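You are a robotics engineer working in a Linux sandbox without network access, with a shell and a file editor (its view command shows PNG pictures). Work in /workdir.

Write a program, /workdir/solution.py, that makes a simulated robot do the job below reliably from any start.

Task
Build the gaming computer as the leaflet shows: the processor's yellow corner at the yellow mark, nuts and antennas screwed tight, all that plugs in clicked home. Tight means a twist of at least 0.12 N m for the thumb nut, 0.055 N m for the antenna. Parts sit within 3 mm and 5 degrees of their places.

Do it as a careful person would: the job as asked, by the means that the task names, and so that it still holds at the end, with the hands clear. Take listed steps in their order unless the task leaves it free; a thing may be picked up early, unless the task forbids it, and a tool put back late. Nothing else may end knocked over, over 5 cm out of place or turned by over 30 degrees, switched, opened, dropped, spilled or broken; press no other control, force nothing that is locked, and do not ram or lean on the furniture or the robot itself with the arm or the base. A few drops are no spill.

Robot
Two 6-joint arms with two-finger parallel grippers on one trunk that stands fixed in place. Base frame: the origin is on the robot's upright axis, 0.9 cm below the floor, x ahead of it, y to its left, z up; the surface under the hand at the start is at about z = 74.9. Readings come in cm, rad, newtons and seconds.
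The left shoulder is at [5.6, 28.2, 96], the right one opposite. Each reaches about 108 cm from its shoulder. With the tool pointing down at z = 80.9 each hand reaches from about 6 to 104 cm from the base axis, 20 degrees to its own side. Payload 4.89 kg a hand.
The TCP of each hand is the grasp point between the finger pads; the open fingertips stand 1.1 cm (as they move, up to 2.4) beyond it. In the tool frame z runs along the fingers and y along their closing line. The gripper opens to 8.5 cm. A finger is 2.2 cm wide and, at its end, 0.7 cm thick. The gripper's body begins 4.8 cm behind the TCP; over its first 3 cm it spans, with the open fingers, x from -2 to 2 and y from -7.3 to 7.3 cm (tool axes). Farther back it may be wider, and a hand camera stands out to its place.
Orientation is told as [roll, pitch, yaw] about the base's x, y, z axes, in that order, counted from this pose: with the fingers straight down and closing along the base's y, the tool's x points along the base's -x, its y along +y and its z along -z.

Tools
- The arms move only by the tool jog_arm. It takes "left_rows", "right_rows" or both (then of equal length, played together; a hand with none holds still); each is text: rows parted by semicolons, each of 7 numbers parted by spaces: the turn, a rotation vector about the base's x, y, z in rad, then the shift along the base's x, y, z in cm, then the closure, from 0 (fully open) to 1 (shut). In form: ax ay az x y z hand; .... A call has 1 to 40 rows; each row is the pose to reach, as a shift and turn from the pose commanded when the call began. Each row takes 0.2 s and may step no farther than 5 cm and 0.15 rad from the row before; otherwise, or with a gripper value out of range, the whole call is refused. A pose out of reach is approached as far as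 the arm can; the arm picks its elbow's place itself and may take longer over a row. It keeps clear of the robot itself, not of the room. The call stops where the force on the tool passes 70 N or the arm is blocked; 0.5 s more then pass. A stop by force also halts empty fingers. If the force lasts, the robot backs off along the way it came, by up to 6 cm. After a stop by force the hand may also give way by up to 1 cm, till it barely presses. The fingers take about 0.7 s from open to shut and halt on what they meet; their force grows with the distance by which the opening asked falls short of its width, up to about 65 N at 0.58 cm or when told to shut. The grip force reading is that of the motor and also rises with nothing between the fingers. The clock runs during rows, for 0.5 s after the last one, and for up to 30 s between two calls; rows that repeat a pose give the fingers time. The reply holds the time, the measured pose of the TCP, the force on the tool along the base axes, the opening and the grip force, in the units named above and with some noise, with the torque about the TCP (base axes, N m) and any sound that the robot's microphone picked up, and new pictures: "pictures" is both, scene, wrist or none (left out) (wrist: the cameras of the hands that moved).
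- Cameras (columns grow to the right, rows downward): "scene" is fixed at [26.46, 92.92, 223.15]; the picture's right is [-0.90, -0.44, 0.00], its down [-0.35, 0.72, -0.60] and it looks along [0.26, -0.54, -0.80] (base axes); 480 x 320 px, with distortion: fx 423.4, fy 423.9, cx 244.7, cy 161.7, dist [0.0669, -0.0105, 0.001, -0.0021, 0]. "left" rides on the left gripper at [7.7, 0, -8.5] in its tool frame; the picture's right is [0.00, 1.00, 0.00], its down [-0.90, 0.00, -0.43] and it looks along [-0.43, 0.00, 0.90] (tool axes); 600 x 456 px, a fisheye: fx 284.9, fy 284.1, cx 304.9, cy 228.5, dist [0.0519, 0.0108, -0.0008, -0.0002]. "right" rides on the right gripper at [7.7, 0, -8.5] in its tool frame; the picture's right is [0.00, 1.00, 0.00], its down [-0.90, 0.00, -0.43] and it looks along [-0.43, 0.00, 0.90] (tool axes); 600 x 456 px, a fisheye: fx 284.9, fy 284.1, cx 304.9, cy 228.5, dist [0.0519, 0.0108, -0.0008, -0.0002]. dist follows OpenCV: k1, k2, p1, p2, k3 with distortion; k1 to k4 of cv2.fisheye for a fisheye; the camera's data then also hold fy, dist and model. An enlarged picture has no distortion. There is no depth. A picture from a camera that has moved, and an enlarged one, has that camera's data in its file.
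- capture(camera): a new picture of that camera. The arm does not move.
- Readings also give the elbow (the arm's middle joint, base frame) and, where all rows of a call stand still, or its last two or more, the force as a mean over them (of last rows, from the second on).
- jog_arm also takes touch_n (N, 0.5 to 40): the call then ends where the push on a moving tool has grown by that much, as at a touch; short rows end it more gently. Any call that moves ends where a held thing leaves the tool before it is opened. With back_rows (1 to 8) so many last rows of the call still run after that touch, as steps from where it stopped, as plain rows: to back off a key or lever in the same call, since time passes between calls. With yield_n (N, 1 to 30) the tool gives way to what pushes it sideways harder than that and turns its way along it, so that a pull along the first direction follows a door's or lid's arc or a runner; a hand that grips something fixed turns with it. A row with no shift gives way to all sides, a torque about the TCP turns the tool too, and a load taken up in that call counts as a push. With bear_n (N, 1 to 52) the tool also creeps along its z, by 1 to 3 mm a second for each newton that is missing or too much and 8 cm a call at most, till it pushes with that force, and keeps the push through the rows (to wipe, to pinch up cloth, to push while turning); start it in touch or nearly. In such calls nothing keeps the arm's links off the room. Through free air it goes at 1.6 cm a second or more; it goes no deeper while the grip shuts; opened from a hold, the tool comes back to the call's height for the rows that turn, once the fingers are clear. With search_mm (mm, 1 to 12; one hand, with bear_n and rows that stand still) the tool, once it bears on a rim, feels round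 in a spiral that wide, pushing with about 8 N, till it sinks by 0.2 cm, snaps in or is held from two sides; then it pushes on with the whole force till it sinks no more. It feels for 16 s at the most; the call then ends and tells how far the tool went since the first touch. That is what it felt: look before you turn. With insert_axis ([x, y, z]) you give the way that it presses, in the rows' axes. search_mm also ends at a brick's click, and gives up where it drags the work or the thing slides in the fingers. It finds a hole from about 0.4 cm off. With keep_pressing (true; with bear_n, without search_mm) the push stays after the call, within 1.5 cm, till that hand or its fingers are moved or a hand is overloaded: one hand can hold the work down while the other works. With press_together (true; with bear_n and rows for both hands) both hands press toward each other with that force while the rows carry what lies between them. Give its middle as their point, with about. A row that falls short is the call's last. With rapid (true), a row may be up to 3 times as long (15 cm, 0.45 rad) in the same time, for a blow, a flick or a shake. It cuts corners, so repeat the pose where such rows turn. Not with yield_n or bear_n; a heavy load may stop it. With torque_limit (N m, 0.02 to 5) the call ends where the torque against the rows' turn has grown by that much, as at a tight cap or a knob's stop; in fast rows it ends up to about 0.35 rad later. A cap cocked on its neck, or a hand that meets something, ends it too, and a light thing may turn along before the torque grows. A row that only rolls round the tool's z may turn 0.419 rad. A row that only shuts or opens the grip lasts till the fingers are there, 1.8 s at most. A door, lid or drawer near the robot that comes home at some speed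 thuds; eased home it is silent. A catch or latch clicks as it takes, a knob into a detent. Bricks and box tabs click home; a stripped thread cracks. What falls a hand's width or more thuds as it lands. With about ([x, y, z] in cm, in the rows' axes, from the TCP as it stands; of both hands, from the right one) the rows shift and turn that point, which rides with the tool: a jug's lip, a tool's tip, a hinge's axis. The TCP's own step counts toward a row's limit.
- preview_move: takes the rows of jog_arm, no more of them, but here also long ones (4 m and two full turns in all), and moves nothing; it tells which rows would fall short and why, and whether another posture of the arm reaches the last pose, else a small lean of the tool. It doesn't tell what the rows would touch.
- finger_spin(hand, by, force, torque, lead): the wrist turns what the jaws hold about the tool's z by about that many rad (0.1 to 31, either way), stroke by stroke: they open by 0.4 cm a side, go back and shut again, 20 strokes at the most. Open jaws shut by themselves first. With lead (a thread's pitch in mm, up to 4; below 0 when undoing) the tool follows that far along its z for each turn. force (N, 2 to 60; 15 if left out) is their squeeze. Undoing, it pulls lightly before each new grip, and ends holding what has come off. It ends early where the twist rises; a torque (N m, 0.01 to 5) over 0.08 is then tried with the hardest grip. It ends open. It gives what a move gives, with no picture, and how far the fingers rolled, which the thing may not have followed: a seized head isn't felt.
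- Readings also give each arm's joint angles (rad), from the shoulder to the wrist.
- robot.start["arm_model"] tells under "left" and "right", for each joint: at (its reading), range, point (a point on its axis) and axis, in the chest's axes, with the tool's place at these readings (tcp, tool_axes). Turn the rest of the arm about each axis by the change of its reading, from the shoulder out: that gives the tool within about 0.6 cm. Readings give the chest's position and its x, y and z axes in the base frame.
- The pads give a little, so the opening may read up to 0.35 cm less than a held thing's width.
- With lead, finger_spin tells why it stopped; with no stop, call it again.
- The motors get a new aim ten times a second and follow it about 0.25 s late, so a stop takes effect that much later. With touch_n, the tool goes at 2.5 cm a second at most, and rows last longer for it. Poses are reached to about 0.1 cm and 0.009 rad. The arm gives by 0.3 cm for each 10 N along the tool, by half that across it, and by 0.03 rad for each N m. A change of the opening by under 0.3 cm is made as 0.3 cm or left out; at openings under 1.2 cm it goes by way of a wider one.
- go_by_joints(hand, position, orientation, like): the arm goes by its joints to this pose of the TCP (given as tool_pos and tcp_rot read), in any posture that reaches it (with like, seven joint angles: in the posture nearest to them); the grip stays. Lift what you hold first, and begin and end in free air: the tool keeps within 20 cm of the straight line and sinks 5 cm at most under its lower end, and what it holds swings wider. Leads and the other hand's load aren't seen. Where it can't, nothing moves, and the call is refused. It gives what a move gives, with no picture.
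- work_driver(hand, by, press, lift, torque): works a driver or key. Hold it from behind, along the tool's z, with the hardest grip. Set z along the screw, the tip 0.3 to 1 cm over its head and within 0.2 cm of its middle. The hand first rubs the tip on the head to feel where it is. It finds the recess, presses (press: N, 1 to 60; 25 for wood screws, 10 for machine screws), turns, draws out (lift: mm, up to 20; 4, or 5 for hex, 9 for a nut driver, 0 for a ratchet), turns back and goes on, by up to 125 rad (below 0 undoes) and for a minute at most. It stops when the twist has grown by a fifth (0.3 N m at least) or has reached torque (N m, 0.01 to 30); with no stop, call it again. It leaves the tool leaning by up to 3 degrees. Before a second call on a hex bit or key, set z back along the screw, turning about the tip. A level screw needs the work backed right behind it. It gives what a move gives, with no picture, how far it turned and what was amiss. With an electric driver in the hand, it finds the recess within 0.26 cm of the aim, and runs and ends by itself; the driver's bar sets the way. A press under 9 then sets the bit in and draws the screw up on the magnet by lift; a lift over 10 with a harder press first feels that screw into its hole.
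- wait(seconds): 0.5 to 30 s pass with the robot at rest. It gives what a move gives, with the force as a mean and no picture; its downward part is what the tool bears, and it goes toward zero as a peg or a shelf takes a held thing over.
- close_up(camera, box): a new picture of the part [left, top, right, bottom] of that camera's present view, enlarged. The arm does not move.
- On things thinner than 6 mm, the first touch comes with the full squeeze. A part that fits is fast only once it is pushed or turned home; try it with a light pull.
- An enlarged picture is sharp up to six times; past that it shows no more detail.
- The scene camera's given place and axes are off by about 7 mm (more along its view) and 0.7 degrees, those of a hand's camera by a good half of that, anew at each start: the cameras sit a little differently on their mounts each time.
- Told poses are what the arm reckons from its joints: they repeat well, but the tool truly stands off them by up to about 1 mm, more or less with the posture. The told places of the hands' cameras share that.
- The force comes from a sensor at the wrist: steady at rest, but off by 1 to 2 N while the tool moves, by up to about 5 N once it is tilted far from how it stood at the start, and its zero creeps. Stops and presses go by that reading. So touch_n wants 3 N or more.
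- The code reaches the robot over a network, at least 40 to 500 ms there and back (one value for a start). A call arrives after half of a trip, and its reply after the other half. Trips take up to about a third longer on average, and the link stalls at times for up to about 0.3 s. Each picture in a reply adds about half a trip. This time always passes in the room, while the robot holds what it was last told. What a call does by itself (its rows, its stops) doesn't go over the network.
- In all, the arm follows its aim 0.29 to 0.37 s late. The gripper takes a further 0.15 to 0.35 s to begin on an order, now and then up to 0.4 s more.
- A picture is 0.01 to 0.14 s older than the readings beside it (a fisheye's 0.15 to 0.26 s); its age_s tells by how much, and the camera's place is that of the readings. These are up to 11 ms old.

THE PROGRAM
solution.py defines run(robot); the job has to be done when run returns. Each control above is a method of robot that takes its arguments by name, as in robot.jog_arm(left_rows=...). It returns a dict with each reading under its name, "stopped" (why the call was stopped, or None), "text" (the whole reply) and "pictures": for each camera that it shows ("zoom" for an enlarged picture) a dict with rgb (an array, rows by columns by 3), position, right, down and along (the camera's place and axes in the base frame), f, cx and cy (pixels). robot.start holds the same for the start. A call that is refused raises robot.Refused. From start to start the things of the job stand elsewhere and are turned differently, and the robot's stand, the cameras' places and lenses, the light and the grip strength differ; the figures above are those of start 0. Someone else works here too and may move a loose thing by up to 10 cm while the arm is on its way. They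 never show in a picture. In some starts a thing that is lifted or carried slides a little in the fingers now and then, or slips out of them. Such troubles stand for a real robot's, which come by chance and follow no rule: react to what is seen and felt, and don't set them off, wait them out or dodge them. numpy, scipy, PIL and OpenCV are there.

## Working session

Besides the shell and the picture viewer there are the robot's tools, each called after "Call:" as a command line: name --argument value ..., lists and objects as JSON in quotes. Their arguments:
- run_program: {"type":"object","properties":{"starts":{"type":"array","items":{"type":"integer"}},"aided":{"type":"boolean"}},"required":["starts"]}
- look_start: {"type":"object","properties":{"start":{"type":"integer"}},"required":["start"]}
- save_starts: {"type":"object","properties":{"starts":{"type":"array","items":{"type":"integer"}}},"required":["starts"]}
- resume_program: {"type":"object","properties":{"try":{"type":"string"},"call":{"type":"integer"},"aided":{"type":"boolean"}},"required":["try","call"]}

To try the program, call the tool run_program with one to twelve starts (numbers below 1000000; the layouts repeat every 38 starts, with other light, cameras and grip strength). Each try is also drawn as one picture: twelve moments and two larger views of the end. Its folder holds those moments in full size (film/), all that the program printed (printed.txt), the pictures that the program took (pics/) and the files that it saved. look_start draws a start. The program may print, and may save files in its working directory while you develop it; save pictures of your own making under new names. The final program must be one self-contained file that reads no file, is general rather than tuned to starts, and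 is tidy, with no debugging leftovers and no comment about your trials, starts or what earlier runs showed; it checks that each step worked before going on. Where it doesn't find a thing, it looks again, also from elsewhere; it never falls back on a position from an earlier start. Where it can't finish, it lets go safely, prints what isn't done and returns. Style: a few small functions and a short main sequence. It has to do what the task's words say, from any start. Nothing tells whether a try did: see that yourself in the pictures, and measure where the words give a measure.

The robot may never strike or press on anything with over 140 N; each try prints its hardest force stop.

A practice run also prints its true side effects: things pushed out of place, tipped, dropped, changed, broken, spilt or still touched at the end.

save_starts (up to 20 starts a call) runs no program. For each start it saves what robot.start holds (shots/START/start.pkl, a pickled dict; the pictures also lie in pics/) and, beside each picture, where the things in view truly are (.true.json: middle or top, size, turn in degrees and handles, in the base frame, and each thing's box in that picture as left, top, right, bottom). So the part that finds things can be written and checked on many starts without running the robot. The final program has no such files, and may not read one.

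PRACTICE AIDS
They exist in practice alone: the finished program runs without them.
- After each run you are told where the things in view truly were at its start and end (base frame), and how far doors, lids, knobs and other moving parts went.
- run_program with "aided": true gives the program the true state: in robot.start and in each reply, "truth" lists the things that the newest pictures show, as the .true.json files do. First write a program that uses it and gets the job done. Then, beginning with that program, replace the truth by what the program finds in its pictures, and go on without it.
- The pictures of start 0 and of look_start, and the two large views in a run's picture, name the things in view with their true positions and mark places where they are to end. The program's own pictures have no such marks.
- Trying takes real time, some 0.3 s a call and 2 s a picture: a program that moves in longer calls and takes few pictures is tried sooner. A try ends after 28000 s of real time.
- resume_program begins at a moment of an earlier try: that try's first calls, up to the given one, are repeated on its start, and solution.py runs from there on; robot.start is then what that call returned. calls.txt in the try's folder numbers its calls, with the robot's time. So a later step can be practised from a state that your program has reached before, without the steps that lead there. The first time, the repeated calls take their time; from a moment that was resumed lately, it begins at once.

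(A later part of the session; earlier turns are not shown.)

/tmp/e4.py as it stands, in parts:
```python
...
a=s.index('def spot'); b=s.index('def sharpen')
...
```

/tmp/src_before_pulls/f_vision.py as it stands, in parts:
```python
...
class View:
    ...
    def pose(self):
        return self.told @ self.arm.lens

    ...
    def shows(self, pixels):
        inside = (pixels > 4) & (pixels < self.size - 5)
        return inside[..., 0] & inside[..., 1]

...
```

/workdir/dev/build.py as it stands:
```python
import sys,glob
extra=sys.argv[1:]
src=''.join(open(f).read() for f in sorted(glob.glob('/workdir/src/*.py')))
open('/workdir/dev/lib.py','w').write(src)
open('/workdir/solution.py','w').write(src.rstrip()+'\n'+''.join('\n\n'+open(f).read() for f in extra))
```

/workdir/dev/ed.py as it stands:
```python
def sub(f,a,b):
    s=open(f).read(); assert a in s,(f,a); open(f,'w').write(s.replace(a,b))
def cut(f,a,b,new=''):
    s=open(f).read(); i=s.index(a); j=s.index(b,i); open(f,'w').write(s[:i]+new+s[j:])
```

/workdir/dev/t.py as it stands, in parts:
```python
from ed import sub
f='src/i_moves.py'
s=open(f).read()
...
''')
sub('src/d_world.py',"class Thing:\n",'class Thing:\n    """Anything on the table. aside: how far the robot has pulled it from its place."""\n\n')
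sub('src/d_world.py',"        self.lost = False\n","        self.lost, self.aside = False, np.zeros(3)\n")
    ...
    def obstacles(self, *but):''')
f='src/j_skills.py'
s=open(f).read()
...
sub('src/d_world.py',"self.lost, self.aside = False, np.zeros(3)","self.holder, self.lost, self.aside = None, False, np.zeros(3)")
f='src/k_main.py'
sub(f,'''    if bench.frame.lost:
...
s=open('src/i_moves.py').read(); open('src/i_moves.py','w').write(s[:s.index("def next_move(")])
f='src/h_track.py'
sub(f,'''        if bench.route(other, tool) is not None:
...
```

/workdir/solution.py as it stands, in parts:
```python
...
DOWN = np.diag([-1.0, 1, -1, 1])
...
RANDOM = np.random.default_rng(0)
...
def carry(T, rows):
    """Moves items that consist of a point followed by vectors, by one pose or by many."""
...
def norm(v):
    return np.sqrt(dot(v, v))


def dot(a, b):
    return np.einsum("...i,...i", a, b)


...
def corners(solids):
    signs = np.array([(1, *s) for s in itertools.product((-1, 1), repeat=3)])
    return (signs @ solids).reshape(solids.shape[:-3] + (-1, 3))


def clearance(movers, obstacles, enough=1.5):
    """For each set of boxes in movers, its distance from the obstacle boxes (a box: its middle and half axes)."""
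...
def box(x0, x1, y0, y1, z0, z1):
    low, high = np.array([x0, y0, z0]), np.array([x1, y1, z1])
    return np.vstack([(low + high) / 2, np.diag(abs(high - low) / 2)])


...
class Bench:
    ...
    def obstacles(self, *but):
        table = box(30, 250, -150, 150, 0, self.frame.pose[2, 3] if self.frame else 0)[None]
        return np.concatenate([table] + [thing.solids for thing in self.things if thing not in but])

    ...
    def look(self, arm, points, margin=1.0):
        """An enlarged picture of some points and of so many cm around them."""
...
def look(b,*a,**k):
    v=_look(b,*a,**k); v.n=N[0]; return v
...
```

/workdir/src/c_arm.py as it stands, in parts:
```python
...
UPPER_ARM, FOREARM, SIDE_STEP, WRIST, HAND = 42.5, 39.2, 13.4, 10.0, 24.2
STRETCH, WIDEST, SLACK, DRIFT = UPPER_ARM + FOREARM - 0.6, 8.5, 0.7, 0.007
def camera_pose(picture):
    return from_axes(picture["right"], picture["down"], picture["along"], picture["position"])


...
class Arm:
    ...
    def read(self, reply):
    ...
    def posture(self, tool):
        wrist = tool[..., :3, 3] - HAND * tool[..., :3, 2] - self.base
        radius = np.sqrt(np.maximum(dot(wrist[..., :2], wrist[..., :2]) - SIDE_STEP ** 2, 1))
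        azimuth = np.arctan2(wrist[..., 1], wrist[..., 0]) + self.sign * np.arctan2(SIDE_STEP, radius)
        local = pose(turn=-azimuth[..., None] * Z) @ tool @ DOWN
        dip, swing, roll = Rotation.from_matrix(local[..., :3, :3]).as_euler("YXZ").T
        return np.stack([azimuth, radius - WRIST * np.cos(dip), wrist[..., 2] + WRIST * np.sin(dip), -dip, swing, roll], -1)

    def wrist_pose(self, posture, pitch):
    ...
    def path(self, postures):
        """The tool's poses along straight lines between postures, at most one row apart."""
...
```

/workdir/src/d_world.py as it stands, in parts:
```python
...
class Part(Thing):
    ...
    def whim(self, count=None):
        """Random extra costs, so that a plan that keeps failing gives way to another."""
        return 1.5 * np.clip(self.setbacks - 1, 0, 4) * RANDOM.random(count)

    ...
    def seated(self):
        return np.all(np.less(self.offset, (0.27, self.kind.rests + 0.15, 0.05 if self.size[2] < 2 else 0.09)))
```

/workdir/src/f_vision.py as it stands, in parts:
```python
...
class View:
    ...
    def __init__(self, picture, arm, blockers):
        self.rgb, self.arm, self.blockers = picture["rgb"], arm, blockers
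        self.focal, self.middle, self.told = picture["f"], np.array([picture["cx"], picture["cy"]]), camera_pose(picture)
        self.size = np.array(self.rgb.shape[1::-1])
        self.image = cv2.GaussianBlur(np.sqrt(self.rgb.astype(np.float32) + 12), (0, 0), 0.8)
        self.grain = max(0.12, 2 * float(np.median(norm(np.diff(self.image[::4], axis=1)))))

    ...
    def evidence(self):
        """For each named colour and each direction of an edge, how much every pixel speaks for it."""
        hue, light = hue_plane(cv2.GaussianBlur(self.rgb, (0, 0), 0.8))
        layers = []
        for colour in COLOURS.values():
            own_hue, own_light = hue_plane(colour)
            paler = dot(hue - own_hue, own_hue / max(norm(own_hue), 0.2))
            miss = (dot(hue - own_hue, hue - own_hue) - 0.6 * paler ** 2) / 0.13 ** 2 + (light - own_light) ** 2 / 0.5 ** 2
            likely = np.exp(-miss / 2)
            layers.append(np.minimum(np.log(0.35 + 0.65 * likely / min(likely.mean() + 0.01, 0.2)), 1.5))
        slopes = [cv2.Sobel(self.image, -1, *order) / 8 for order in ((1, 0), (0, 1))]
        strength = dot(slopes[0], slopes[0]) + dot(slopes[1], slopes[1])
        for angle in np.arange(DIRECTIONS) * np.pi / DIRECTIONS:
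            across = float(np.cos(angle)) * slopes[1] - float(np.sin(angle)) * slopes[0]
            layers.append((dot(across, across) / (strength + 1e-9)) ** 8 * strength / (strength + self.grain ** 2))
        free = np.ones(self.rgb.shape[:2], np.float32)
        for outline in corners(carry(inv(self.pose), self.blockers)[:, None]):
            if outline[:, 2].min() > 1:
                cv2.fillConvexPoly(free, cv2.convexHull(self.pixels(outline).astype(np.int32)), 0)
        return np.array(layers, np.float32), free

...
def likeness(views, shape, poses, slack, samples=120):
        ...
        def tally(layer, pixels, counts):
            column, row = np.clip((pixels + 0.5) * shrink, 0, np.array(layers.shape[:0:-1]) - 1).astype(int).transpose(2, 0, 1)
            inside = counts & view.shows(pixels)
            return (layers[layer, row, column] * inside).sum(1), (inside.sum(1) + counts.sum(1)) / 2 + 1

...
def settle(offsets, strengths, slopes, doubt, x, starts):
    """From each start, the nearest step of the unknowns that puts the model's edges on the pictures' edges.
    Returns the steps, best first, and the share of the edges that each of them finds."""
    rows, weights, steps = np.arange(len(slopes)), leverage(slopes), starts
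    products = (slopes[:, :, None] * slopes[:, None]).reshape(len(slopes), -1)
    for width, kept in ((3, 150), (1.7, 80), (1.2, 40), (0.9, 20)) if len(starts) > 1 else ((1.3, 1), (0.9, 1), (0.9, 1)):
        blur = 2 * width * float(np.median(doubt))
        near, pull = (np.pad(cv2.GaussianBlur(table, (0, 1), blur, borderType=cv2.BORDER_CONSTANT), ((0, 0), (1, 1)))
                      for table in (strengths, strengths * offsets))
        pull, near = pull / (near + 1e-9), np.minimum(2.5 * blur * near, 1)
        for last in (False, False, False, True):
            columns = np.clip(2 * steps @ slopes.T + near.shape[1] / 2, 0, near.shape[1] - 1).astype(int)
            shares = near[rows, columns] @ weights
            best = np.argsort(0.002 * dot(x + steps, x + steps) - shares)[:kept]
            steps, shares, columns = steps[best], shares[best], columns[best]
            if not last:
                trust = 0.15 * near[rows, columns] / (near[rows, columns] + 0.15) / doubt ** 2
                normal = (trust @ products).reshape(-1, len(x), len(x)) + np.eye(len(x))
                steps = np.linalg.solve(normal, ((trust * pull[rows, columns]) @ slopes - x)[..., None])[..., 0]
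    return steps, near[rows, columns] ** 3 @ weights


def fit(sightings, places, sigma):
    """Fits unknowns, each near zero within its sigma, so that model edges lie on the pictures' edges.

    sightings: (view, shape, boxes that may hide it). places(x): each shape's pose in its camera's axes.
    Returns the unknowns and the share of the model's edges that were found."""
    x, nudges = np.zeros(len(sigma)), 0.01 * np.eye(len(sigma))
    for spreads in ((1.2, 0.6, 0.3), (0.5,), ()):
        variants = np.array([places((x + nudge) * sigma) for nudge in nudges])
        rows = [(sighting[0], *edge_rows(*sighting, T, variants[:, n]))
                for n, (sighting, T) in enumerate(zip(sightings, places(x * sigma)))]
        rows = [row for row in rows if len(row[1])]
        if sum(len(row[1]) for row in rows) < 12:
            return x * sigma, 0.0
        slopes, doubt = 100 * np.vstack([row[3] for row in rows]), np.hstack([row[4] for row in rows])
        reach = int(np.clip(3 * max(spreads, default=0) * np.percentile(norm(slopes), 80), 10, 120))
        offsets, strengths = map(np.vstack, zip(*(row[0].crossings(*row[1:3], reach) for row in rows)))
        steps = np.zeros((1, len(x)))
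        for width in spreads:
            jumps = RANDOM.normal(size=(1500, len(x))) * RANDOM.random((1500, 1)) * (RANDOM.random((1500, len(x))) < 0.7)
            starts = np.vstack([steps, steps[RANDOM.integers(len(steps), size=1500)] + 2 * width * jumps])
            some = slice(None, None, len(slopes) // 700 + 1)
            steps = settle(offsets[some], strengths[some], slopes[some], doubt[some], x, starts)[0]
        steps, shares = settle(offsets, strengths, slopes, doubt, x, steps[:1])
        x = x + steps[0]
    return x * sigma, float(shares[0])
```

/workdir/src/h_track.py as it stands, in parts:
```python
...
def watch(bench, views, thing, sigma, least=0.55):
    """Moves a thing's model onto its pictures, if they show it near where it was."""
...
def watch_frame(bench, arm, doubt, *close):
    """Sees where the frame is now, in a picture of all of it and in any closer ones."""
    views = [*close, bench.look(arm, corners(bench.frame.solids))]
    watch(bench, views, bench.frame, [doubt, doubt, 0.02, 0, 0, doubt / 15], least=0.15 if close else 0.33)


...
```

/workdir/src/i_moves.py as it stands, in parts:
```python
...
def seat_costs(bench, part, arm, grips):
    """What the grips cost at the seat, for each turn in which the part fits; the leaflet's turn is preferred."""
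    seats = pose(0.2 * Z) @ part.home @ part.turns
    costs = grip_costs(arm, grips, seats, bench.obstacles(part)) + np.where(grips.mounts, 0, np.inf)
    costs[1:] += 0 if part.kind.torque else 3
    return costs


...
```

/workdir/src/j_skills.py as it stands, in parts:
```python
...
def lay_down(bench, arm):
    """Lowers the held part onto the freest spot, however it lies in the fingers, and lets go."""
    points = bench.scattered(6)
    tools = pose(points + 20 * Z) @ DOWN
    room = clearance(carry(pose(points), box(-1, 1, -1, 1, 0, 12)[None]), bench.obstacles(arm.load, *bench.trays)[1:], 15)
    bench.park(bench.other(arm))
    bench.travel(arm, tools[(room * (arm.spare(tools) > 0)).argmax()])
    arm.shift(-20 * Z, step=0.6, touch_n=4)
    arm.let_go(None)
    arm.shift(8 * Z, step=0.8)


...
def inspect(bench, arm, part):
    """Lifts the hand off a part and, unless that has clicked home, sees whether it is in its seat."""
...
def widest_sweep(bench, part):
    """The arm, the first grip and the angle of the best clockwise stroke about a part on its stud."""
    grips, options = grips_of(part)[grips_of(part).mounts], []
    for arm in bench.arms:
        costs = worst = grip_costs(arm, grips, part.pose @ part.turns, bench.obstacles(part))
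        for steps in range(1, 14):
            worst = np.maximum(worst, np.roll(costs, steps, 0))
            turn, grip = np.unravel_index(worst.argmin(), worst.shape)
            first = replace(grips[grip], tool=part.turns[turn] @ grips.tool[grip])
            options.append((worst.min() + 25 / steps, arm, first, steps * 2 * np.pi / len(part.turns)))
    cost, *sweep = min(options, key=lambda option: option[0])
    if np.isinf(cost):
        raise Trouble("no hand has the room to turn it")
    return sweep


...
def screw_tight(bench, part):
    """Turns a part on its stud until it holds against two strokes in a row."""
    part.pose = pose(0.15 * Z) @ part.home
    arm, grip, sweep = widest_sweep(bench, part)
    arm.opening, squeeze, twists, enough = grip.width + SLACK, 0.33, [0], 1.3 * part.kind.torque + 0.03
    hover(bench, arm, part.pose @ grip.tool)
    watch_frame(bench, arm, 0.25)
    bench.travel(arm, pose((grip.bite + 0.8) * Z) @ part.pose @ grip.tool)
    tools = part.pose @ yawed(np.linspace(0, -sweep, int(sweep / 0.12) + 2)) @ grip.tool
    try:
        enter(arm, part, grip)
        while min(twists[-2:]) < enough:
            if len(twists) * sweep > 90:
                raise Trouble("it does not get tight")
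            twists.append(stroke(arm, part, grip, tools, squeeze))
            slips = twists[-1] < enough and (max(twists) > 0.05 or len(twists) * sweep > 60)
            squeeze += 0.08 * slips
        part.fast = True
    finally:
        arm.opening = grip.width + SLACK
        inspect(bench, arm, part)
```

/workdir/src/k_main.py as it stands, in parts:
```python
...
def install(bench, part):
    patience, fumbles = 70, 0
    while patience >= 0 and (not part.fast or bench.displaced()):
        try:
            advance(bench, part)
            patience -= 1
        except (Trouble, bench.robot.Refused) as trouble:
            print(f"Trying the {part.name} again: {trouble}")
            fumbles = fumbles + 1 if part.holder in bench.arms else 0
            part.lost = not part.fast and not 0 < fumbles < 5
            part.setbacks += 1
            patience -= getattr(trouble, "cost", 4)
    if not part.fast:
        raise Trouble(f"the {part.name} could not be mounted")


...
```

```bash
cd /workdir && cat > /tmp/e1.py <<'EOF'
import sys; sys.path.insert(0,'dev')
from ed import *
sub('src/h_track.py','''    """Sees where the frame is now, in a picture of all of it and in any closer ones."""
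    views = [*close, bench.look(arm, corners(bench.frame.solids))]
    watch(bench, views, bench.frame, [doubt, doubt, 0.02, 0, 0, doubt / 15], least=0.15 if close else 0.33)
''','''    """Sees where the frame is now, in a picture of all of it and in any closer ones. The more parts it bears,
    the less of it shows."""
    views = [*close, bench.look(arm, corners(bench.frame.solids))]
    least = 0.15 if close else 0.34 - 0.007 * sum(part.fast for part in bench.parts)
    watch(bench, views, bench.frame, [doubt, doubt, 0.02, 0, 0, doubt / 15], least)
''')
sub('src/d_world.py','''        return np.all(np.less(self.offset, (0.27, self.kind.rests + 0.15, 0.05 if self.size[2] < 2 else 0.09)))
''','''        limits = 0.5 if self.kind.torque else 0.27, self.kind.rests + 0.15, 0.05 if self.size[2] < 2 else 0.09
        return np.all(np.less(self.offset, limits))
''')
sub('src/i_moves.py','costs[1:] += 0 if part.kind.torque else 3\n','costs[1:] += 0 if part.kind.torque else 3 if part.kind.clicks else 12\n')
sub('src/j_skills.py','''            options.append((worst.min() + 25 / steps, arm, first, steps * 2 * np.pi / len(part.turns)))
''','''            options.append((worst.min() + 25 / steps + part.whim(), arm, first, steps * 2 * np.pi / len(part.turns)))
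''')
sub('src/j_skills.py','''            squeeze += 0.08 * slips
        part.fast = True
    finally:
        arm.opening = grip.width + SLACK
        inspect(bench, arm, part)
''','''            squeeze += 0.08 * slips
    finally:
        arm.opening = grip.width + SLACK
        inspect(bench, arm, part)
    part.fast = True
''')
sub('src/k_main.py','''            part.setbacks += 1
''','''            part.setbacks += 1
            bench.frame.lost |= part.setbacks == 3
''')
# long lines
sub('src/c_arm.py','''        return np.stack([azimuth, radius - WRIST * np.cos(dip), wrist[..., 2] + WRIST * np.sin(dip), -dip, swing, roll], -1)
''','''        radius, height = radius - WRIST * np.cos(dip), wrist[..., 2] + WRIST * np.sin(dip)
        return np.stack([azimuth, radius, height, -dip, swing, roll], -1)
''')
sub('src/f_vision.py','''        self.rgb, self.arm, self.blockers = picture["rgb"], arm, blockers
        self.focal, self.middle, self.told = picture["f"], np.array([picture["cx"], picture["cy"]]), camera_pose(picture)
''','''        self.rgb, self.arm, self.blockers, self.told = picture["rgb"], arm, blockers, camera_pose(picture)
        self.focal, self.middle = picture["f"], np.array([picture["cx"], picture["cy"]])
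''')
sub('src/f_vision.py','''            paler = dot(hue - own_hue, own_hue / max(norm(own_hue), 0.2))
            miss = (dot(hue - own_hue, hue - own_hue) - 0.6 * paler ** 2) / 0.13 ** 2 + (light - own_light) ** 2 / 0.5 ** 2
''','''            tint = hue - own_hue
            paler = dot(tint, own_hue / max(norm(own_hue), 0.2))
            miss = (dot(tint, tint) - 0.6 * paler ** 2) / 0.13 ** 2 + (light - own_light) ** 2 / 0.5 ** 2
''')
sub('src/f_vision.py','''            column, row = np.clip((pixels + 0.5) * shrink, 0, np.array(layers.shape[:0:-1]) - 1).astype(int).transpose(2, 0, 1)
''','''            cells = np.clip((pixels + 0.5) * shrink, 0, np.array(layers.shape[:0:-1]) - 1)
            column, row = cells.astype(int).transpose(2, 0, 1)
''')
sub('src/f_vision.py','''    for width, kept in ((3, 150), (1.7, 80), (1.2, 40), (0.9, 20)) if len(starts) > 1 else ((1.3, 1), (0.9, 1), (0.9, 1)):
''','''    rounds = ((3, 150), (1.7, 80), (1.2, 40), (0.9, 20)) if len(starts) > 1 else ((1.3, 1), (0.9, 1), (0.9, 1))
    for width, kept in rounds:
''')
sub('src/f_vision.py','''            jumps = RANDOM.normal(size=(1500, len(x))) * RANDOM.random((1500, 1)) * (RANDOM.random((1500, len(x))) < 0.7)
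''','''            jumps = RANDOM.normal(size=(1500, len(x))) * RANDOM.random((1500, 1))
            jumps *= RANDOM.random(jumps.shape) < 0.7
''')
sub('src/j_skills.py','''    tools = pose(points + 20 * Z) @ DOWN
    room = clearance(carry(pose(points), box(-1, 1, -1, 1, 0, 12)[None]), bench.obstacles(arm.load, *bench.trays)[1:], 15)
''','''    tools, columns = pose(points + 20 * Z) @ DOWN, carry(pose(points), box(-1, 1, -1, 1, 0, 12)[None])
    room = clearance(columns, bench.obstacles(arm.load, *bench.trays)[1:], 15)
''')
EOF
python /tmp/e1.py && awk 'length > 120 {print FILENAME": "FNR": "length}' src/*.py; python dev/build.py
cat > dev/unused.py <<'EOF'
import ast,collections
t=ast.parse(open('/workdir/solution.py').read())
loads=collections.Counter(); 
for n in ast.walk(t):
    if isinstance(n,ast.Name) and isinstance(n.ctx,ast.Load): loads[n.id]+=1
    if isinstance(n,ast.Attribute) and isinstance(n.ctx,ast.Load): loads[n.attr]+=1
for n in ast.walk(t):
    if isinstance(n,(ast.FunctionDef,ast.ClassDef)) and not loads[n.name]: print('unused def',n.name)
    if isinstance(n,ast.Attribute) and isinstance(n.ctx,ast.Store) and not loads[n.attr]: print('unused attr',n.attr)
    if isinstance(n,ast.alias) and not loads[n.asname or n.name]: print('unused import',n.name)
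for n in t.body:
    if isinstance(n,ast.Assign):
        for m in ast.walk(n):
            if isinstance(m,ast.Name) and isinstance(m.ctx,ast.Store) and not loads[m.id]: print('unused global',m.id)
L=[]
for f in ast.walk(t):
    if isinstance(f,ast.FunctionDef):
        l={m.id for m in ast.walk(f) if isinstance(m,ast.Name) and isinstance(m.ctx,ast.Load)}
        s={m.id for m in ast.walk(f) if isinstance(m,ast.Name) and isinstance(m.ctx,ast.Store)}|{a.arg for a in f.args.args}
        for x in s-l-{'_'}: print('unused local',f.name,x)
        L.append((f.end_lineno-f.lineno+1,f.name))
print(sorted(L)[::-1][:8],len(L))
EOF
python dev/unused.py; wc solution.py; cat runs/027_start94/printed.txt; ls runs/027_start94 | head -20
```

```text
unused def __getitem__
unused def __len__
[(28, 'adjust'), (27, 'likeness'), (26, 'fit'), (23, 'prism'), (22, 'advance'), (21, 'settle'), (21, 'screw_tight'), (21, 'press_home')] 193
  2043  13188 102502 solution.py
Trying the first antenna again: the frame is not where it was
Trying the first antenna again: the frame is not where it was
Trying the first antenna again: the frame is not where it was
The computer is built.
a0427_stick.jpg
a0453_stick.jpg
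a0537_card.jpg
a0655_antenna.jpg
a0791_antenna.jpg
calls.txt
cases.pkl
film
film.png
log.txt
miss.txt
pics
printed.txt
s0519a_card.jpg
s0519b_card.jpg
s0523a_card.jpg
s0523b_card.jpg
s0679a_antenna.jpg
s0679b_antenna.jpg
s0683a_antenna.jpg
```

```bash
cd /workdir && python dev/build.py dev/x_dbg.py && ONLY=1 python dev/sim.py 2 4 5 7 10 11 14 15 17 19 22 23 2>&1 | tail -12; ONLY=16 python dev/sim.py 2 4
```

```text
2 co:R7
4 co:L0
5 co:L23
7 co:L0
10 co:L0
11 co:L0
14 co:L0
15 co:L0
17 co:L7
19 co:L0
22 co:L0
23 co:L0
2 an:L7/r0:195
4 an:L0/l0:195
```

Call:
run_program --starts '[116,118,119,121,124,125,128,129,131,133,136,137]' --aided true

```text
start 116: the program ran to its end; ended at 1599 s after 683 calls; force stops 0; side effects: none; picture: runs/028_start116/film.png
truly, at the start (base frame, cm): computer frame middle [78.0, -15.2, 75.8], turned 63.0 degrees; processor middle [74.3, 23.6, 75.0], turned -96.0 degrees; cooler middle [77.1, 12.6, 75.7], turned -96.0 degrees; thumb nut middle [79.8, 24.9, 76.1], turned -96.0 degrees; cooler fan middle [88.9, 14.3, 74.8], turned -96.0 degrees; antenna middle [91.8, 23.5, 78.1], turned -96.0 degrees; thumb nut middle [79.4, 20.7, 76.1], turned -96.0 degrees; cooler fan middle [88.2, 8.1, 74.8], turned -96.0 degrees; antenna middle [91.3, 19.4, 78.1], turned -96.0 degrees; small heat sink middle [85.6, 22.2, 74.8], turned -96.0 degrees; memory stick middle [75.5, -39.3, 75.9], turned -98.0 degrees; memory stick middle [75.0, -42.9, 75.9], turned -98.0 degrees; power module middle [68.1, -52.9, 75.7], turned -98.0 degrees; sound card middle [71.5, -53.4, 76.4], turned -98.0 degrees; graphics card middle [87.1, -47.6, 77.3], turned -98.0 degrees; purple drive middle [75.2, -53.4, 78.7], turned -98.0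 degrees
truly, at the end (base frame, cm): computer frame middle [77.9, -15.2, 75.8], turned 63.0 degrees; processor middle [71.6, -20.0, 76.0], turned 63.0 degrees; cooler middle [71.6, -20.2, 77.9], turned 63.0 degrees; thumb nut middle [73.7, -16.0, 78.8], turned 165.0 degrees; cooler fan middle [73.9, -21.3, 79.9], turned 63.0 degrees; antenna middle [73.1, -28.3, 81.1], turned -153.0 degrees; thumb nut middle [69.5, -24.2, 78.8], turned 115.0 degrees; cooler fan middle [69.4, -19.0, 79.9], turned 63.0 degrees; antenna middle [64.5, -23.9, 81.1], turned 148.0 degrees; small heat sink middle [78.4, -24.3, 76.4], turned 63.0 degrees; memory stick middle [76.1, -13.4, 77.4], turned 63.0 degrees; memory stick middle [77.3, -11.1, 77.4], turned 62.0 degrees; power module middle [83.5, -15.8, 77.1], turned 63.0 degrees; sound card middle [86.1, -16.7, 77.9], turned 63.0 degrees; graphics card middle [81.6, -25.8, 78.7], turned 63.0 degrees; purple drive middle [83.9, -6.2, 80.0], turned 63.0 degrees
The computer is built.

start 118: the program ran to its end; ended at 2205 s after 759 calls; force stops 0; side effects: none; picture: runs/028_start118/film.png
truly, at the start (base frame, cm): computer frame middle [80.8, 4.0, 75.6], turned 5.0 degrees; processor middle [69.7, 40.4, 74.8], turned -86.0 degrees; cooler middle [74.5, 29.8, 75.5], turned -86.0 degrees; thumb nut middle [75.1, 42.7, 75.9], turned -86.0 degrees; cooler fan middle [86.1, 33.7, 74.5], turned -86.0 degrees; antenna middle [87.4, 43.5, 77.9], turned -86.0 degrees; thumb nut middle [75.3, 38.4, 75.9], turned -86.0 degrees; cooler fan middle [86.6, 27.3, 74.5], turned -86.0 degrees; antenna middle [87.7, 39.3, 77.9], turned -86.0 degrees; small heat sink middle [81.4, 41.0, 74.5], turned -86.0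 degrees; memory stick middle [86.1, -17.8, 75.7], turned -90.0 degrees; memory stick middle [86.2, -21.6, 75.7], turned -90.0 degrees; power module middle [80.5, -32.7, 75.5], turned -90.0 degrees; sound card middle [84.1, -32.7, 76.2], turned -90.0 degrees; graphics card middle [107.9, -30.8, 74.5], turned 80.0 degrees; purple drive middle [87.9, -32.2, 78.5], turned -90.0 degrees
truly, at the end (base frame, cm): computer frame middle [80.7, 4.0, 75.6], turned 5.0 degrees; processor middle [73.0, 6.7, 75.8], turned 5.0 degrees; cooler middle [72.9, 6.6, 77.7], turned 5.0 degrees; thumb nut middle [77.7, 7.2, 78.7], turned 76.0 degrees; cooler fan middle [73.1, 4.0, 79.8], turned 6.0 degrees; antenna middle [66.6, 0.8, 81.0], turned -121.0 degrees; thumb nut middle [68.2, 6.3, 78.7], turned -45.0 degrees; cooler fan middle [72.6, 9.2, 79.8], turned 5.0 degrees; antenna middle [65.7, 10.7, 81.0], turned -122.0 degrees; small heat sink middle [73.1, -1.5, 76.2], turned 6.0 degrees; memory stick middle [81.2, 6.5, 77.2], turned 5.0 degrees; memory stick middle [83.8, 6.8, 77.2], turned 5.0 degrees; power module middle [83.3, -1.3, 76.9], turned 6.0 degrees; sound card middle [83.9, -4.0, 77.7], turned 6.0 degrees; graphics card middle [73.6, -5.2, 78.6], turned 5.0 degrees; purple drive middle [91.8, 3.7, 79.9], turned 6.0 degrees
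The computer is built.

start 119: the program ran to its end; ended at 2444 s after 1080 calls; force stops 0; side effects: none; picture: runs/028_start119/film.png
truly, at the start (base frame, cm): computer frame middle [81.8, 3.2, 75.3], turned 177.0 degrees; processor middle [71.9, 46.4, 74.5], turned -93.0 degrees; cooler middle [75.5, 34.7, 75.2], turned -93.0 degrees; thumb nut middle [77.7, 48.0, 75.6], turned -93.0 degrees; cooler fan middle [88.1, 37.2, 74.2], turned -93.0 degrees; antenna middle [90.6, 47.3, 77.8], turned -93.0 degrees; thumb nut middle [77.5, 43.5, 75.6], turned -93.0 degrees; cooler fan middle [87.7, 30.5, 74.2], turned -93.0 degrees; antenna middle [90.4, 42.8, 77.8], turned -93.0 degrees; small heat sink middle [84.1, 45.4, 74.2], turned -93.0 degrees; memory stick middle [80.0, -15.8, 75.4], turned -89.0 degrees; memory stick middle [80.1, -19.8, 75.4], turned -89.0 degrees; power module middle [74.4, -31.6, 75.2], turned -89.0 degrees; sound card middle [78.2, -31.5, 76.0], turned -89.0 degrees; graphics card middle [93.8, -22.6, 76.9], turned -89.0 degrees; purple drive middle [82.2, -30.9, 78.4], turned -89.0 degrees
truly, at the end (base frame, cm): computer frame middle [81.2, 3.7, 75.3], turned 178.0 degrees; processor middle [88.8, -0.2, 75.6], turned 178.0 degrees; cooler middle [88.8, -0.1, 77.5], turned 178.0 degrees; thumb nut middle [83.9, 0.0, 78.6], turned -162.0 degrees; cooler fan middle [89.0, 2.6, 79.7], turned 177.0 degrees; antenna middle [96.2, 5.0, 81.0], turned 13.0 degrees; thumb nut middle [93.8, -0.5, 78.5], turned 11.0 degrees; cooler fan middle [88.7, -2.9, 79.7], turned 177.0 degrees; antenna middle [95.8, -5.4, 81.0], turned -3.0 degrees; small heat sink middle [89.9, 8.3, 76.0], turned 177.0 degrees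; memory stick middle [80.3, 1.1, 77.0], turned 177.0 degrees; memory stick middle [77.6, 1.2, 77.0], turned 178.0 degrees; power module middle [79.3, 9.5, 76.7], turned 178.0 degrees; sound card middle [79.0, 12.4, 77.6], turned 178.0 degrees; graphics card middle [89.9, 12.2, 78.4], turned 177.0 degrees; purple drive middle [69.8, 5.5, 79.8], turned 178.0 degrees
The computer is built.

start 121: the program ran to its end; ended at 2222 s after 768 calls; force stops 0; side effects: none; picture: runs/028_start121/film.png
truly, at the start (base frame, cm): computer frame middle [74.7, 20.0, 75.5], turned 134.0 degrees; processor middle [62.0, 59.8, 74.6], turned -86.0 degrees; cooler middle [67.0, 48.6, 75.3], turned -86.0 degrees; thumb nut middle [67.7, 62.2, 75.8], turned -86.0 degrees; cooler fan middle [79.3, 52.7, 74.3], turned -86.0 degrees; antenna middle [80.7, 63.0, 77.9], turned -86.0 degrees; thumb nut middle [68.0, 57.7, 75.8], turned -86.0 degrees; cooler fan middle [79.7, 45.9, 74.3], turned -86.0 degrees; antenna middle [80.9, 58.5, 77.9], turned -86.0 degrees; small heat sink middle [74.3, 60.4, 74.3], turned -86.0 degrees; memory stick middle [77.2, -2.8, 75.6], turned -80.0 degrees; memory stick middle [77.8, -6.8, 75.6], turned -80.0 degrees; power module middle [74.0, -19.3, 75.3], turned -80.0 degrees; sound card middle [77.7, -18.7, 76.1], turned -80.0 degrees; graphics card middle [101.7, -12.1, 74.3], turned -83.0 degrees; purple drive middle [81.6, -17.5, 78.6], turned -80.0 degrees
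truly, at the end (base frame, cm): computer frame middle [74.4, 19.9, 75.5], turned 133.0 degrees; processor middle [77.1, 11.8, 75.7], turned 133.0 degrees; cooler middle [77.2, 11.7, 77.7], turned 133.0 degrees; thumb nut middle [73.7, 15.4, 78.7], turned 167.0 degrees; cooler fan middle [79.2, 13.6, 79.9], turned 133.0 degrees; antenna middle [86.1, 10.3, 81.1], turned 7.0 degrees; thumb nut middle [80.5, 8.1, 78.7], turned -19.0 degrees; cooler fan middle [75.2, 9.8, 79.9], turned 133.0 degrees; antenna middle [78.4, 3.1, 81.1], turned 4.0 degrees; small heat sink middle [83.9, 17.1, 76.1], turned 133.0 degrees; memory stick middle [71.9, 18.7, 77.1], turned 133.0 degrees; memory stick middle [70.0, 20.8, 77.1], turned 133.0 degrees; power module middle [77.1, 25.5, 76.9], turned 133.0 degrees; sound card middle [78.9, 27.8, 77.8], turned 133.0 degrees; graphics card middle [86.6, 19.9, 78.6], turned 133.0 degrees; purple drive middle [67.5, 29.4, 80.0], turned 133.0 degrees
The computer is built.

start 124: the program ran to its end; ended at 1859 s after 732 calls; force stops 1, the hardest at 70 N; side effects: none; picture: runs/028_start124/film.png
truly, at the start (base frame, cm): computer frame middle [77.0, 5.5, 77.4], turned -74.0 degrees; processor middle [61.6, 43.5, 76.5], turned -79.0 degrees; cooler middle [68.2, 32.7, 77.2], turned -79.0 degrees; thumb nut middle [67.1, 46.6, 77.7], turned -79.0 degrees; cooler fan middle [80.2, 38.5, 76.2], turned -79.0 degrees; antenna middle [80.2, 49.2, 79.9], turned -79.0 degrees; thumb nut middle [68.0, 42.1, 77.7], turned -79.0 degrees; cooler fan middle [81.5, 31.6, 76.2], turned -79.0 degrees; antenna middle [81.1, 44.6, 79.9], turned -79.0 degrees; small heat sink middle [74.1, 45.7, 76.2], turned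 -79.0 degrees; memory stick middle [79.4, -17.7, 77.5], turned -78.0 degrees; memory stick middle [80.3, -21.8, 77.5], turned -78.0 degrees; power module middle [76.6, -34.8, 77.2], turned -78.0 degrees; sound card middle [80.5, -34.0, 78.0], turned -78.0 degrees; graphics card middle [105.5, -23.4, 76.2], turned 101.0 degrees; purple drive middle [84.4, -32.6, 80.5], turned -78.0 degrees
truly, at the end (base frame, cm): computer frame middle [76.8, 5.6, 77.4], turned -73.0 degrees; processor middle [78.1, 14.3, 77.6], turned -73.0 degrees; cooler middle [78.0, 14.3, 79.6], turned -74.0 degrees; thumb nut middle [79.6, 9.4, 80.7], turned 53.0 degrees; cooler fan middle [75.3, 13.5, 81.9], turned -74.0 degrees; antenna middle [70.5, 19.7, 83.2], turned 21.0 degrees; thumb nut middle [76.6, 19.2, 80.7], turned -101.0 degrees; cooler fan middle [80.7, 15.1, 81.9], turned -73.0 degrees; antenna middle [80.8, 22.8, 83.2], turned 22.0 degrees; small heat sink middle [69.4, 12.5, 78.0], turned -73.0 degrees; memory stick middle [79.6, 5.5, 79.1], turned -73.0 degrees; memory stick middle [80.4, 2.8, 79.0], turned -73.0 degrees; power module middle [71.8, 1.7, 78.8], turned -73.0 degrees; sound card middle [69.0, 0.5, 79.6], turned -74.0 degrees; graphics card middle [65.6, 11.1, 80.5], turned -73.0 degrees; purple drive middle [78.8, -6.3, 82.0], turned -73.0 degrees
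The computer is built.

start 125: the program ran to its end; ended at 1665 s after 708 calls; force stops 0; side effects: none; picture: runs/028_start125/film.png
truly, at the start (base frame, cm): computer frame middle [78.0, -3.3, 75.8], turned 3.0 degrees; processor middle [66.9, 40.8, 75.0], turned -91.0 degrees; cooler middle [70.9, 29.7, 75.6], turned -91.0 degrees; thumb nut middle [72.5, 42.6, 76.1], turned -91.0 degrees; cooler fan middle [82.9, 32.7, 74.7], turned -91.0 degrees; antenna middle [85.0, 42.4, 78.1], turned -91.0 degrees; thumb nut middle [72.4, 38.3, 76.1], turned -91.0 degrees; cooler fan middle [82.8, 26.2, 74.7], turned -91.0 degrees; antenna middle [84.9, 38.1, 78.1], turned -91.0 degrees; small heat sink middle [78.7, 40.4, 74.7], turned -91.0 degrees; memory stick middle [74.3, -21.2, 75.9], turned -89.0 degrees; memory stick middle [74.3, -25.1, 75.9], turned -89.0 degrees; power module middle [68.7, -36.3, 75.6], turned -89.0 degrees; sound card middle [72.3, -36.3, 76.4], turned -89.0 degrees; graphics card middle [96.6, -29.4, 74.7], turned 95.0 degrees; purple drive middle [76.2, -35.8, 78.7], turned -89.0 degrees
truly, at the end (base frame, cm): computer frame middle [77.8, -3.4, 75.8], turned 3.0 degrees; cooler middle [70.1, -0.5, 77.9], turned 3.0 degrees; thumb nut middle [75.0, -0.1, 78.9], turned 19.0 degrees; cooler fan middle [70.3, -3.1, 80.0], turned 3.0 degrees; antenna middle [63.6, -6.1, 81.2], turned 73.0 degrees; thumb nut middle [65.4, -0.7, 78.9], turned -125.0 degrees; cooler fan middle [70.0, 2.1, 80.0], turned 3.0 degrees; antenna middle [63.1, 3.9, 81.2], turned 69.0 degrees; small heat sink middle [70.0, -8.6, 76.4], turned 3.0 degrees; memory stick middle [78.5, -0.9, 77.4], turned 3.0 degrees; memory stick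 middle [81.1, -0.8, 77.4], turned 3.0 degrees; power module middle [80.2, -8.8, 77.1], turned 3.0 degrees; sound card middle [80.8, -11.6, 77.9], turned 3.0 degrees; graphics card middle [70.4, -12.4, 78.7], turned 3.0 degrees; purple drive middle [89.0, -4.2, 80.1], turned 3.0 degrees; teal drive middle [89.2, -7.4, 80.1], turned 3.0 degrees
The computer is built.

start 128: the program ran to its end; ended at 2014 s after 719 calls; force stops 0; side effects: none; picture: runs/028_start128/film.png
truly, at the start (base frame, cm): computer frame middle [78.6, 25.3, 75.6], turned 0.0 degrees; processor middle [63.1, 61.2, 74.8], turned -82.0 degrees; cooler middle [68.5, 51.2, 75.5], turned -82.0 degrees; thumb nut middle [68.2, 63.7, 75.9], turned -82.0 degrees; cooler fan middle [79.6, 55.7, 74.5], turned -82.0 degrees; antenna middle [80.1, 65.4, 77.9], turned -82.0 degrees; thumb nut middle [68.8, 59.6, 75.9], turned -82.0 degrees; cooler fan middle [80.4, 49.5, 74.5], turned -82.0 degrees; antenna middle [80.7, 61.2, 77.9], turned -82.0 degrees; small heat sink middle [74.4, 62.5, 74.5], turned -82.0 degrees; memory stick middle [81.3, -1.4, 75.7], turned -77.0 degrees; memory stick middle [82.1, -5.0, 75.7], turned -77.0 degrees; power module middle [79.1, -16.8, 75.5], turned -77.0 degrees; sound card middle [82.5, -16.1, 76.2], turned -77.0 degrees; graphics card middle [101.4, -0.4, 74.6], turned 106.0 degrees; purple drive middle [86.0, -14.8, 78.5], turned -77.0 degrees
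truly, at the end (base frame, cm): computer frame middle [78.5, 25.2, 75.6], turned 0.0 degrees; processor middle [71.3, 28.5, 75.8], turned 0.0 degrees; cooler middle [71.1, 28.4, 77.7], turned 0.0 degrees; thumb nut middle [75.9, 28.5, 78.6], turned 81.0 degrees; cooler fan middle [71.1, 25.9, 79.7], turned 0.0 degrees; antenna middle [64.5, 23.3, 80.9], turned -77.0 degrees; thumb nut middle [66.6, 28.5, 78.6], turned -15.0 degrees; cooler fan middle [71.1, 31.0, 79.7], turned 0.0 degrees; antenna middle [64.5, 33.1, 80.9], turned -73.0 degrees; small heat sink middle [70.6, 20.5, 76.2], turned -180.0 degrees; memory stick middle [79.2, 27.6, 77.2], turned 0.0 degrees; memory stick middle [81.8, 27.6, 77.2], turned 0.0 degrees; power module middle [80.5, 19.8, 76.9], turned 0.0 degrees; sound card middle [80.9, 17.1, 77.7], turned 0.0 degrees; graphics card middle [70.8, 16.9, 78.5], turned 0.0 degrees; purple drive middle [89.2, 23.9, 79.8], turned 0.0 degrees
Trying the heat sink again: the heat sink is not where it was
Trying the orange drive again: it does not go into its seat
Trying the orange drive again: it has slid in the fingers
The computer is built.

start 129: the program ran to its end; ended at 2091 s after 771 calls; force stops 0; side effects: none; picture: runs/028_start129/film.png
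truly, at the start (base frame, cm): computer frame middle [82.6, 4.1, 75.4], turned -84.0 degrees; processor middle [69.0, 40.8, 74.6], turned -80.0 degrees; cooler middle [74.9, 30.8, 75.3], turned -80.0 degrees; thumb nut middle [74.1, 43.6, 75.7], turned -80.0 degrees; cooler fan middle [86.0, 35.9, 74.3], turned -80.0 degrees; antenna middle [86.2, 45.8, 77.7], turned -80.0 degrees; thumb nut middle [74.8, 39.4, 75.7], turned -80.0 degrees; cooler fan middle [87.1, 29.6, 74.3], turned -80.0 degrees; antenna middle [86.9, 41.6, 77.7], turned -80.0 degrees; small heat sink middle [80.5, 42.6, 74.3], turned -80.0 degrees; memory stick middle [80.2, -18.6, 75.5], turned -84.0 degrees; memory stick middle [80.6, -22.3, 75.5], turned -84.0 degrees; power module middle [76.1, -33.9, 75.3], turned -84.0 degrees; sound card middle [79.6, -33.6, 76.0], turned -84.0 degrees; graphics card middle [102.2, -24.6, 74.3], turned 96.0 degrees; purple drive middle [83.4, -32.7, 78.3], turned -84.0 degrees
truly, at the end (base frame, cm): computer frame middle [82.8, 4.6, 75.4], turned -83.0 degrees; processor middle [85.3, 12.2, 75.6], turned -83.0 degrees; cooler middle [85.2, 12.3, 77.5], turned -83.0 degrees; thumb nut middle [85.9, 7.6, 78.5], turned -67.0 degrees; cooler fan middle [82.7, 12.0, 79.6], turned -83.0 degrees; antenna middle [79.3, 18.4, 80.8], turned 52.0 degrees; thumb nut middle [84.8, 17.0, 78.5], turned 174.0 degrees; cooler fan middle [87.8, 12.6, 79.6], turned -83.0 degrees; antenna middle [89.1, 19.6, 80.8], turned 51.0 degrees; small heat sink middle [77.2, 12.0, 76.0], turned -83.0 degrees; memory stick middle [85.3, 4.1, 77.0], turned -83.0 degrees; memory stick middle [85.6, 1.5, 77.0], turned -83.0 degrees; power module middle [77.6, 1.9, 76.7], turned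 -83.0 degrees; sound card middle [74.9, 1.2, 77.5], turned -83.0 degrees; graphics card middle [73.5, 11.4, 78.3], turned -83.0 degrees; purple drive middle [82.8, -6.5, 79.7], turned -83.0 degrees
Trying the second memory stick again: it does not go into its seat
The computer is built.

start 131: the program ran to its end; ended at 2049 s after 799 calls; force stops 0; side effects: none; picture: runs/028_start131/film.png
truly, at the start (base frame, cm): computer frame middle [81.6, 6.9, 75.4], turned -158.0 degrees; processor middle [64.3, 39.9, 74.6], turned -77.0 degrees; cooler middle [70.7, 30.3, 75.3], turned -77.0 degrees; thumb nut middle [69.2, 42.9, 75.7], turned -77.0 degrees; cooler fan middle [81.4, 35.9, 74.3], turned -77.0 degrees; antenna middle [81.1, 45.7, 77.7], turned -77.0 degrees; thumb nut middle [70.2, 38.8, 75.7], turned -77.0 degrees; cooler fan middle [82.9, 29.7, 74.3], turned -77.0 degrees; antenna middle [82.0, 41.5, 77.7], turned -77.0 degrees; small heat sink middle [75.6, 42.3, 74.3], turned -77.0 degrees; memory stick middle [83.5, -21.2, 75.5], turned -73.0 degrees; memory stick middle [84.7, -24.8, 75.5], turned -73.0 degrees; power module middle [82.6, -37.0, 75.3], turned -73.0 degrees; sound card middle [86.0, -35.9, 76.0], turned -73.0 degrees; graphics card middle [108.5, -27.9, 74.4], turned 84.0 degrees; purple drive middle [89.4, -34.4, 78.3], turned -73.0 degrees
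truly, at the end (base frame, cm): computer frame middle [81.4, 6.9, 75.4], turned -157.0 degrees; processor middle [89.4, 6.6, 75.6], turned -157.0 degrees; cooler middle [89.5, 6.7, 77.5], turned -157.0 degrees; thumb nut middle [85.1, 4.8, 78.5], turned -104.0 degrees; cooler fan middle [88.5, 9.1, 79.6], turned -158.0 degrees; antenna middle [93.7, 14.0, 80.7], turned -101.0 degrees; thumb nut middle [93.8, 8.4, 78.5], turned 154.0 degrees; cooler fan middle [90.5, 4.3, 79.6], turned -157.0 degrees; antenna middle [97.5, 5.0, 80.9], turned -104.0 degrees; small heat sink middle [87.0, 14.3, 76.0], turned -158.0 degrees; memory stick middle [81.7, 4.4, 77.0], turned -157.0 degrees; memory stick middle [79.2, 3.4, 77.0], turned -157.0 degrees; power module middle [77.4, 11.2, 76.7], turned -157.0 degrees; sound card middle [76.0, 13.5, 77.5], turned -157.0 degrees; graphics card middle [85.4, 17.6, 78.3], turned -157.0 degrees; purple drive middle [70.9, 3.9, 79.6], turned -157.0 degrees
Trying the cooler again: it has slid in the fingers
The computer is built.

start 133: the program ran to its end; ended at 1861 s after 751 calls; force stops 0; side effects: none; picture: runs/028_start133/film.png
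truly, at the start (base frame, cm): computer frame middle [82.1, 9.8, 76.4], turned 24.0 degrees; processor middle [68.9, 46.2, 75.6], turned -87.0 degrees; cooler middle [73.5, 35.7, 76.2], turned -87.0 degrees; thumb nut middle [74.2, 48.3, 76.7], turned -87.0 degrees; cooler fan middle [85.0, 39.4, 75.3], turned -87.0 degrees; antenna middle [86.3, 49.1, 78.7], turned -87.0 degrees; thumb nut middle [74.4, 44.1, 76.7], turned -87.0 degrees; cooler fan middle [85.4, 33.1, 75.3], turned -87.0 degrees; antenna middle [86.5, 44.9, 78.7], turned -87.0 degrees; small heat sink middle [80.3, 46.7, 75.3], turned -87.0 degrees; memory stick middle [81.9, -11.7, 76.5], turned -82.0 degrees; memory stick middle [82.4, -15.4, 76.5], turned -82.0 degrees; power module middle [78.4, -27.0, 76.2], turned -82.0 degrees; sound card middle [81.9, -26.5, 77.0], turned -82.0 degrees; graphics card middle [104.7, -20.0, 75.3], turned 87.0 degrees; purple drive middle [85.6, -25.5, 79.3], turned -82.0 degrees
truly, at the end (base frame, cm): computer frame middle [82.0, 9.7, 76.4], turned 25.0 degrees; processor middle [74.0, 9.7, 76.6], turned 25.0 degrees; cooler middle [73.9, 9.6, 78.4], turned 25.0 degrees; thumb nut middle [78.2, 11.6, 79.4], turned -113.0 degrees; cooler fan middle [75.0, 7.2, 80.5], turned 24.0 degrees; antenna middle [70.0, 2.1, 81.7], turned -139.0 degrees; thumb nut middle [69.7, 7.7, 79.4], turned 140.0 degrees; cooler fan middle [72.9, 11.9, 80.5], turned 25.0 degrees; antenna middle [65.9, 11.0, 81.7], turned -141.0 degrees; small heat sink middle [76.7, 2.1, 77.0], turned 24.0 degrees; memory stick middle [81.6, 12.2, 77.9], turned 25.0 degrees; memory stick middle [84.0, 13.3, 77.9], turned 25.0 degrees; power module middle [86.1, 5.6, 77.7], turned 25.0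 degrees; sound card middle [87.6, 3.3, 78.4], turned 25.0 degrees; graphics card middle [78.4, -1.1, 79.3], turned 25.0 degrees; purple drive middle [92.4, 13.0, 80.6], turned 25.0 degrees
The computer is built.

start 136: the program ran to its end; ended at 1728 s after 705 calls; force stops 0; side effects: none; picture: runs/028_start136/film.png
truly, at the start (base frame, cm): computer frame middle [76.6, 8.9, 77.0], turned -70.0 degrees; processor middle [63.3, 44.8, 76.1], turned -76.0 degrees; cooler middle [70.0, 35.0, 76.8], turned -76.0 degrees; thumb nut middle [68.3, 48.0, 77.2], turned -76.0 degrees; cooler fan middle [80.9, 41.0, 75.8], turned -76.0 degrees; antenna middle [80.4, 51.0, 79.3], turned -76.0 degrees; thumb nut middle [69.3, 43.8, 77.2], turned -76.0 degrees; cooler fan middle [82.5, 34.7, 75.8], turned -76.0 degrees; antenna middle [81.4, 46.8, 79.3], turned -76.0 degrees; small heat sink middle [74.8, 47.4, 75.8], turned -76.0 degrees; memory stick middle [81.2, -15.7, 77.0], turned -64.0 degrees; memory stick middle [82.8, -19.2, 77.0], turned -64.0 degrees; power module middle [82.6, -31.8, 76.8], turned -64.0 degrees; sound card middle [85.8, -30.2, 77.6], turned -64.0 degrees; graphics card middle [104.8, -11.7, 75.9], turned -49.0 degrees; purple drive middle [89.1, -28.1, 79.9], turned -64.0 degrees
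truly, at the end (base frame, cm): computer frame middle [76.6, 8.7, 77.0], turned -70.0 degrees; processor middle [77.4, 16.9, 77.2], turned -71.0 degrees; cooler middle [77.3, 16.9, 79.1], turned -70.0 degrees; thumb nut middle [79.0, 12.4, 80.1], turned -87.0 degrees; cooler fan middle [74.8, 16.1, 81.2], turned -70.0 degrees; antenna middle [70.0, 21.6, 82.4], turned -125.0 degrees; thumb nut middle [75.8, 21.4, 80.1], turned 154.0 degrees; cooler fan middle [79.8, 17.8, 81.2], turned 20.0 degrees; antenna middle [79.5, 25.0, 82.4], turned -128.0 degrees; small heat sink middle [69.4, 14.8, 77.6], turned -71.0 degrees; memory stick middle [79.3, 8.8, 78.5], turned -70.0 degrees; memory stick middle [80.2, 6.3, 78.5], turned -70.0 degrees; power module middle [72.1, 4.8, 78.3], turned -70.0 degrees; sound card middle [69.6, 3.5, 79.1], turned -71.0 degrees; graphics card middle [65.9, 13.3, 79.9], turned -70.0 degrees; purple drive middle [79.1, -2.3, 81.3], turned -70.0 degrees
Trying the first fan again: the first fan is not where it was
The computer is built.

start 137: the program ran to its end; ended at 1952 s after 709 calls; force stops 0; side effects: none; picture: runs/028_start137/film.png
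truly, at the start (base frame, cm): computer frame middle [78.5, 2.5, 77.2], turned 90.0 degrees; processor middle [67.1, 41.9, 76.3], turned -87.0 degrees; cooler middle [71.7, 31.0, 77.0], turned -87.0 degrees; thumb nut middle [72.6, 44.1, 77.5], turned -87.0 degrees; cooler fan middle [83.6, 34.7, 76.1], turned -87.0 degrees; antenna middle [85.1, 44.6, 79.5], turned -87.0 degrees; thumb nut middle [72.8, 39.8, 77.5], turned -87.0 degrees; cooler fan middle [83.9, 28.2, 76.1], turned -87.0 degrees; antenna middle [85.3, 40.3, 79.5], turned -87.0 degrees; small heat sink middle [79.0, 42.2, 76.1], turned -87.0 degrees; memory stick middle [82.2, -20.1, 77.3], turned -79.0 degrees; memory stick middle [82.9, -23.9, 77.3], turned -79.0 degrees; power module middle [79.4, -36.1, 77.0], turned -79.0 degrees; sound card middle [83.0, -35.4, 77.8], turned -79.0 degrees; graphics card middle [103.0, -17.9, 76.1], turned 113.0 degrees; purple drive middle [86.7, -34.1, 80.2], turned -79.0 degrees
truly, at the end (base frame, cm): computer frame middle [78.3, 2.5, 77.2], turned 90.0 degrees; processor middle [74.8, -5.0, 77.4], turned 89.0 degrees; cooler middle [74.9, -5.1, 79.3], turned 90.0 degrees; thumb nut middle [74.8, -0.2, 80.3], turned -177.0 degrees; cooler fan middle [77.5, -5.1, 81.4], turned 90.0 degrees; antenna middle [80.1, -12.0, 82.6], turned -104.0 degrees; thumb nut middle [74.7, -9.8, 80.3], turned 56.0 degrees; cooler fan middle [72.2, -5.1, 81.4], turned 90.0 degrees; antenna middle [70.0, -11.9, 82.6], turned 180.0 degrees; small heat sink middle [83.1, -5.7, 77.8], turned 90.0 degrees; memory stick middle [75.8, 3.3, 78.8], turned 90.0 degrees; memory stick middle [75.8, 6.0, 78.8], turned 89.0 degrees; power module middle [83.9, 4.6, 78.5], turned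 90.0 degrees; sound card middle [86.7, 4.9, 79.3], turned 90.0 degrees; graphics card middle [86.8, -5.6, 80.2], turned 89.0 degrees; purple drive middle [79.8, 13.7, 81.5], turned 90.0 degrees
Trying the graphics card again: it has slid in the fingers
The computer is built.
```

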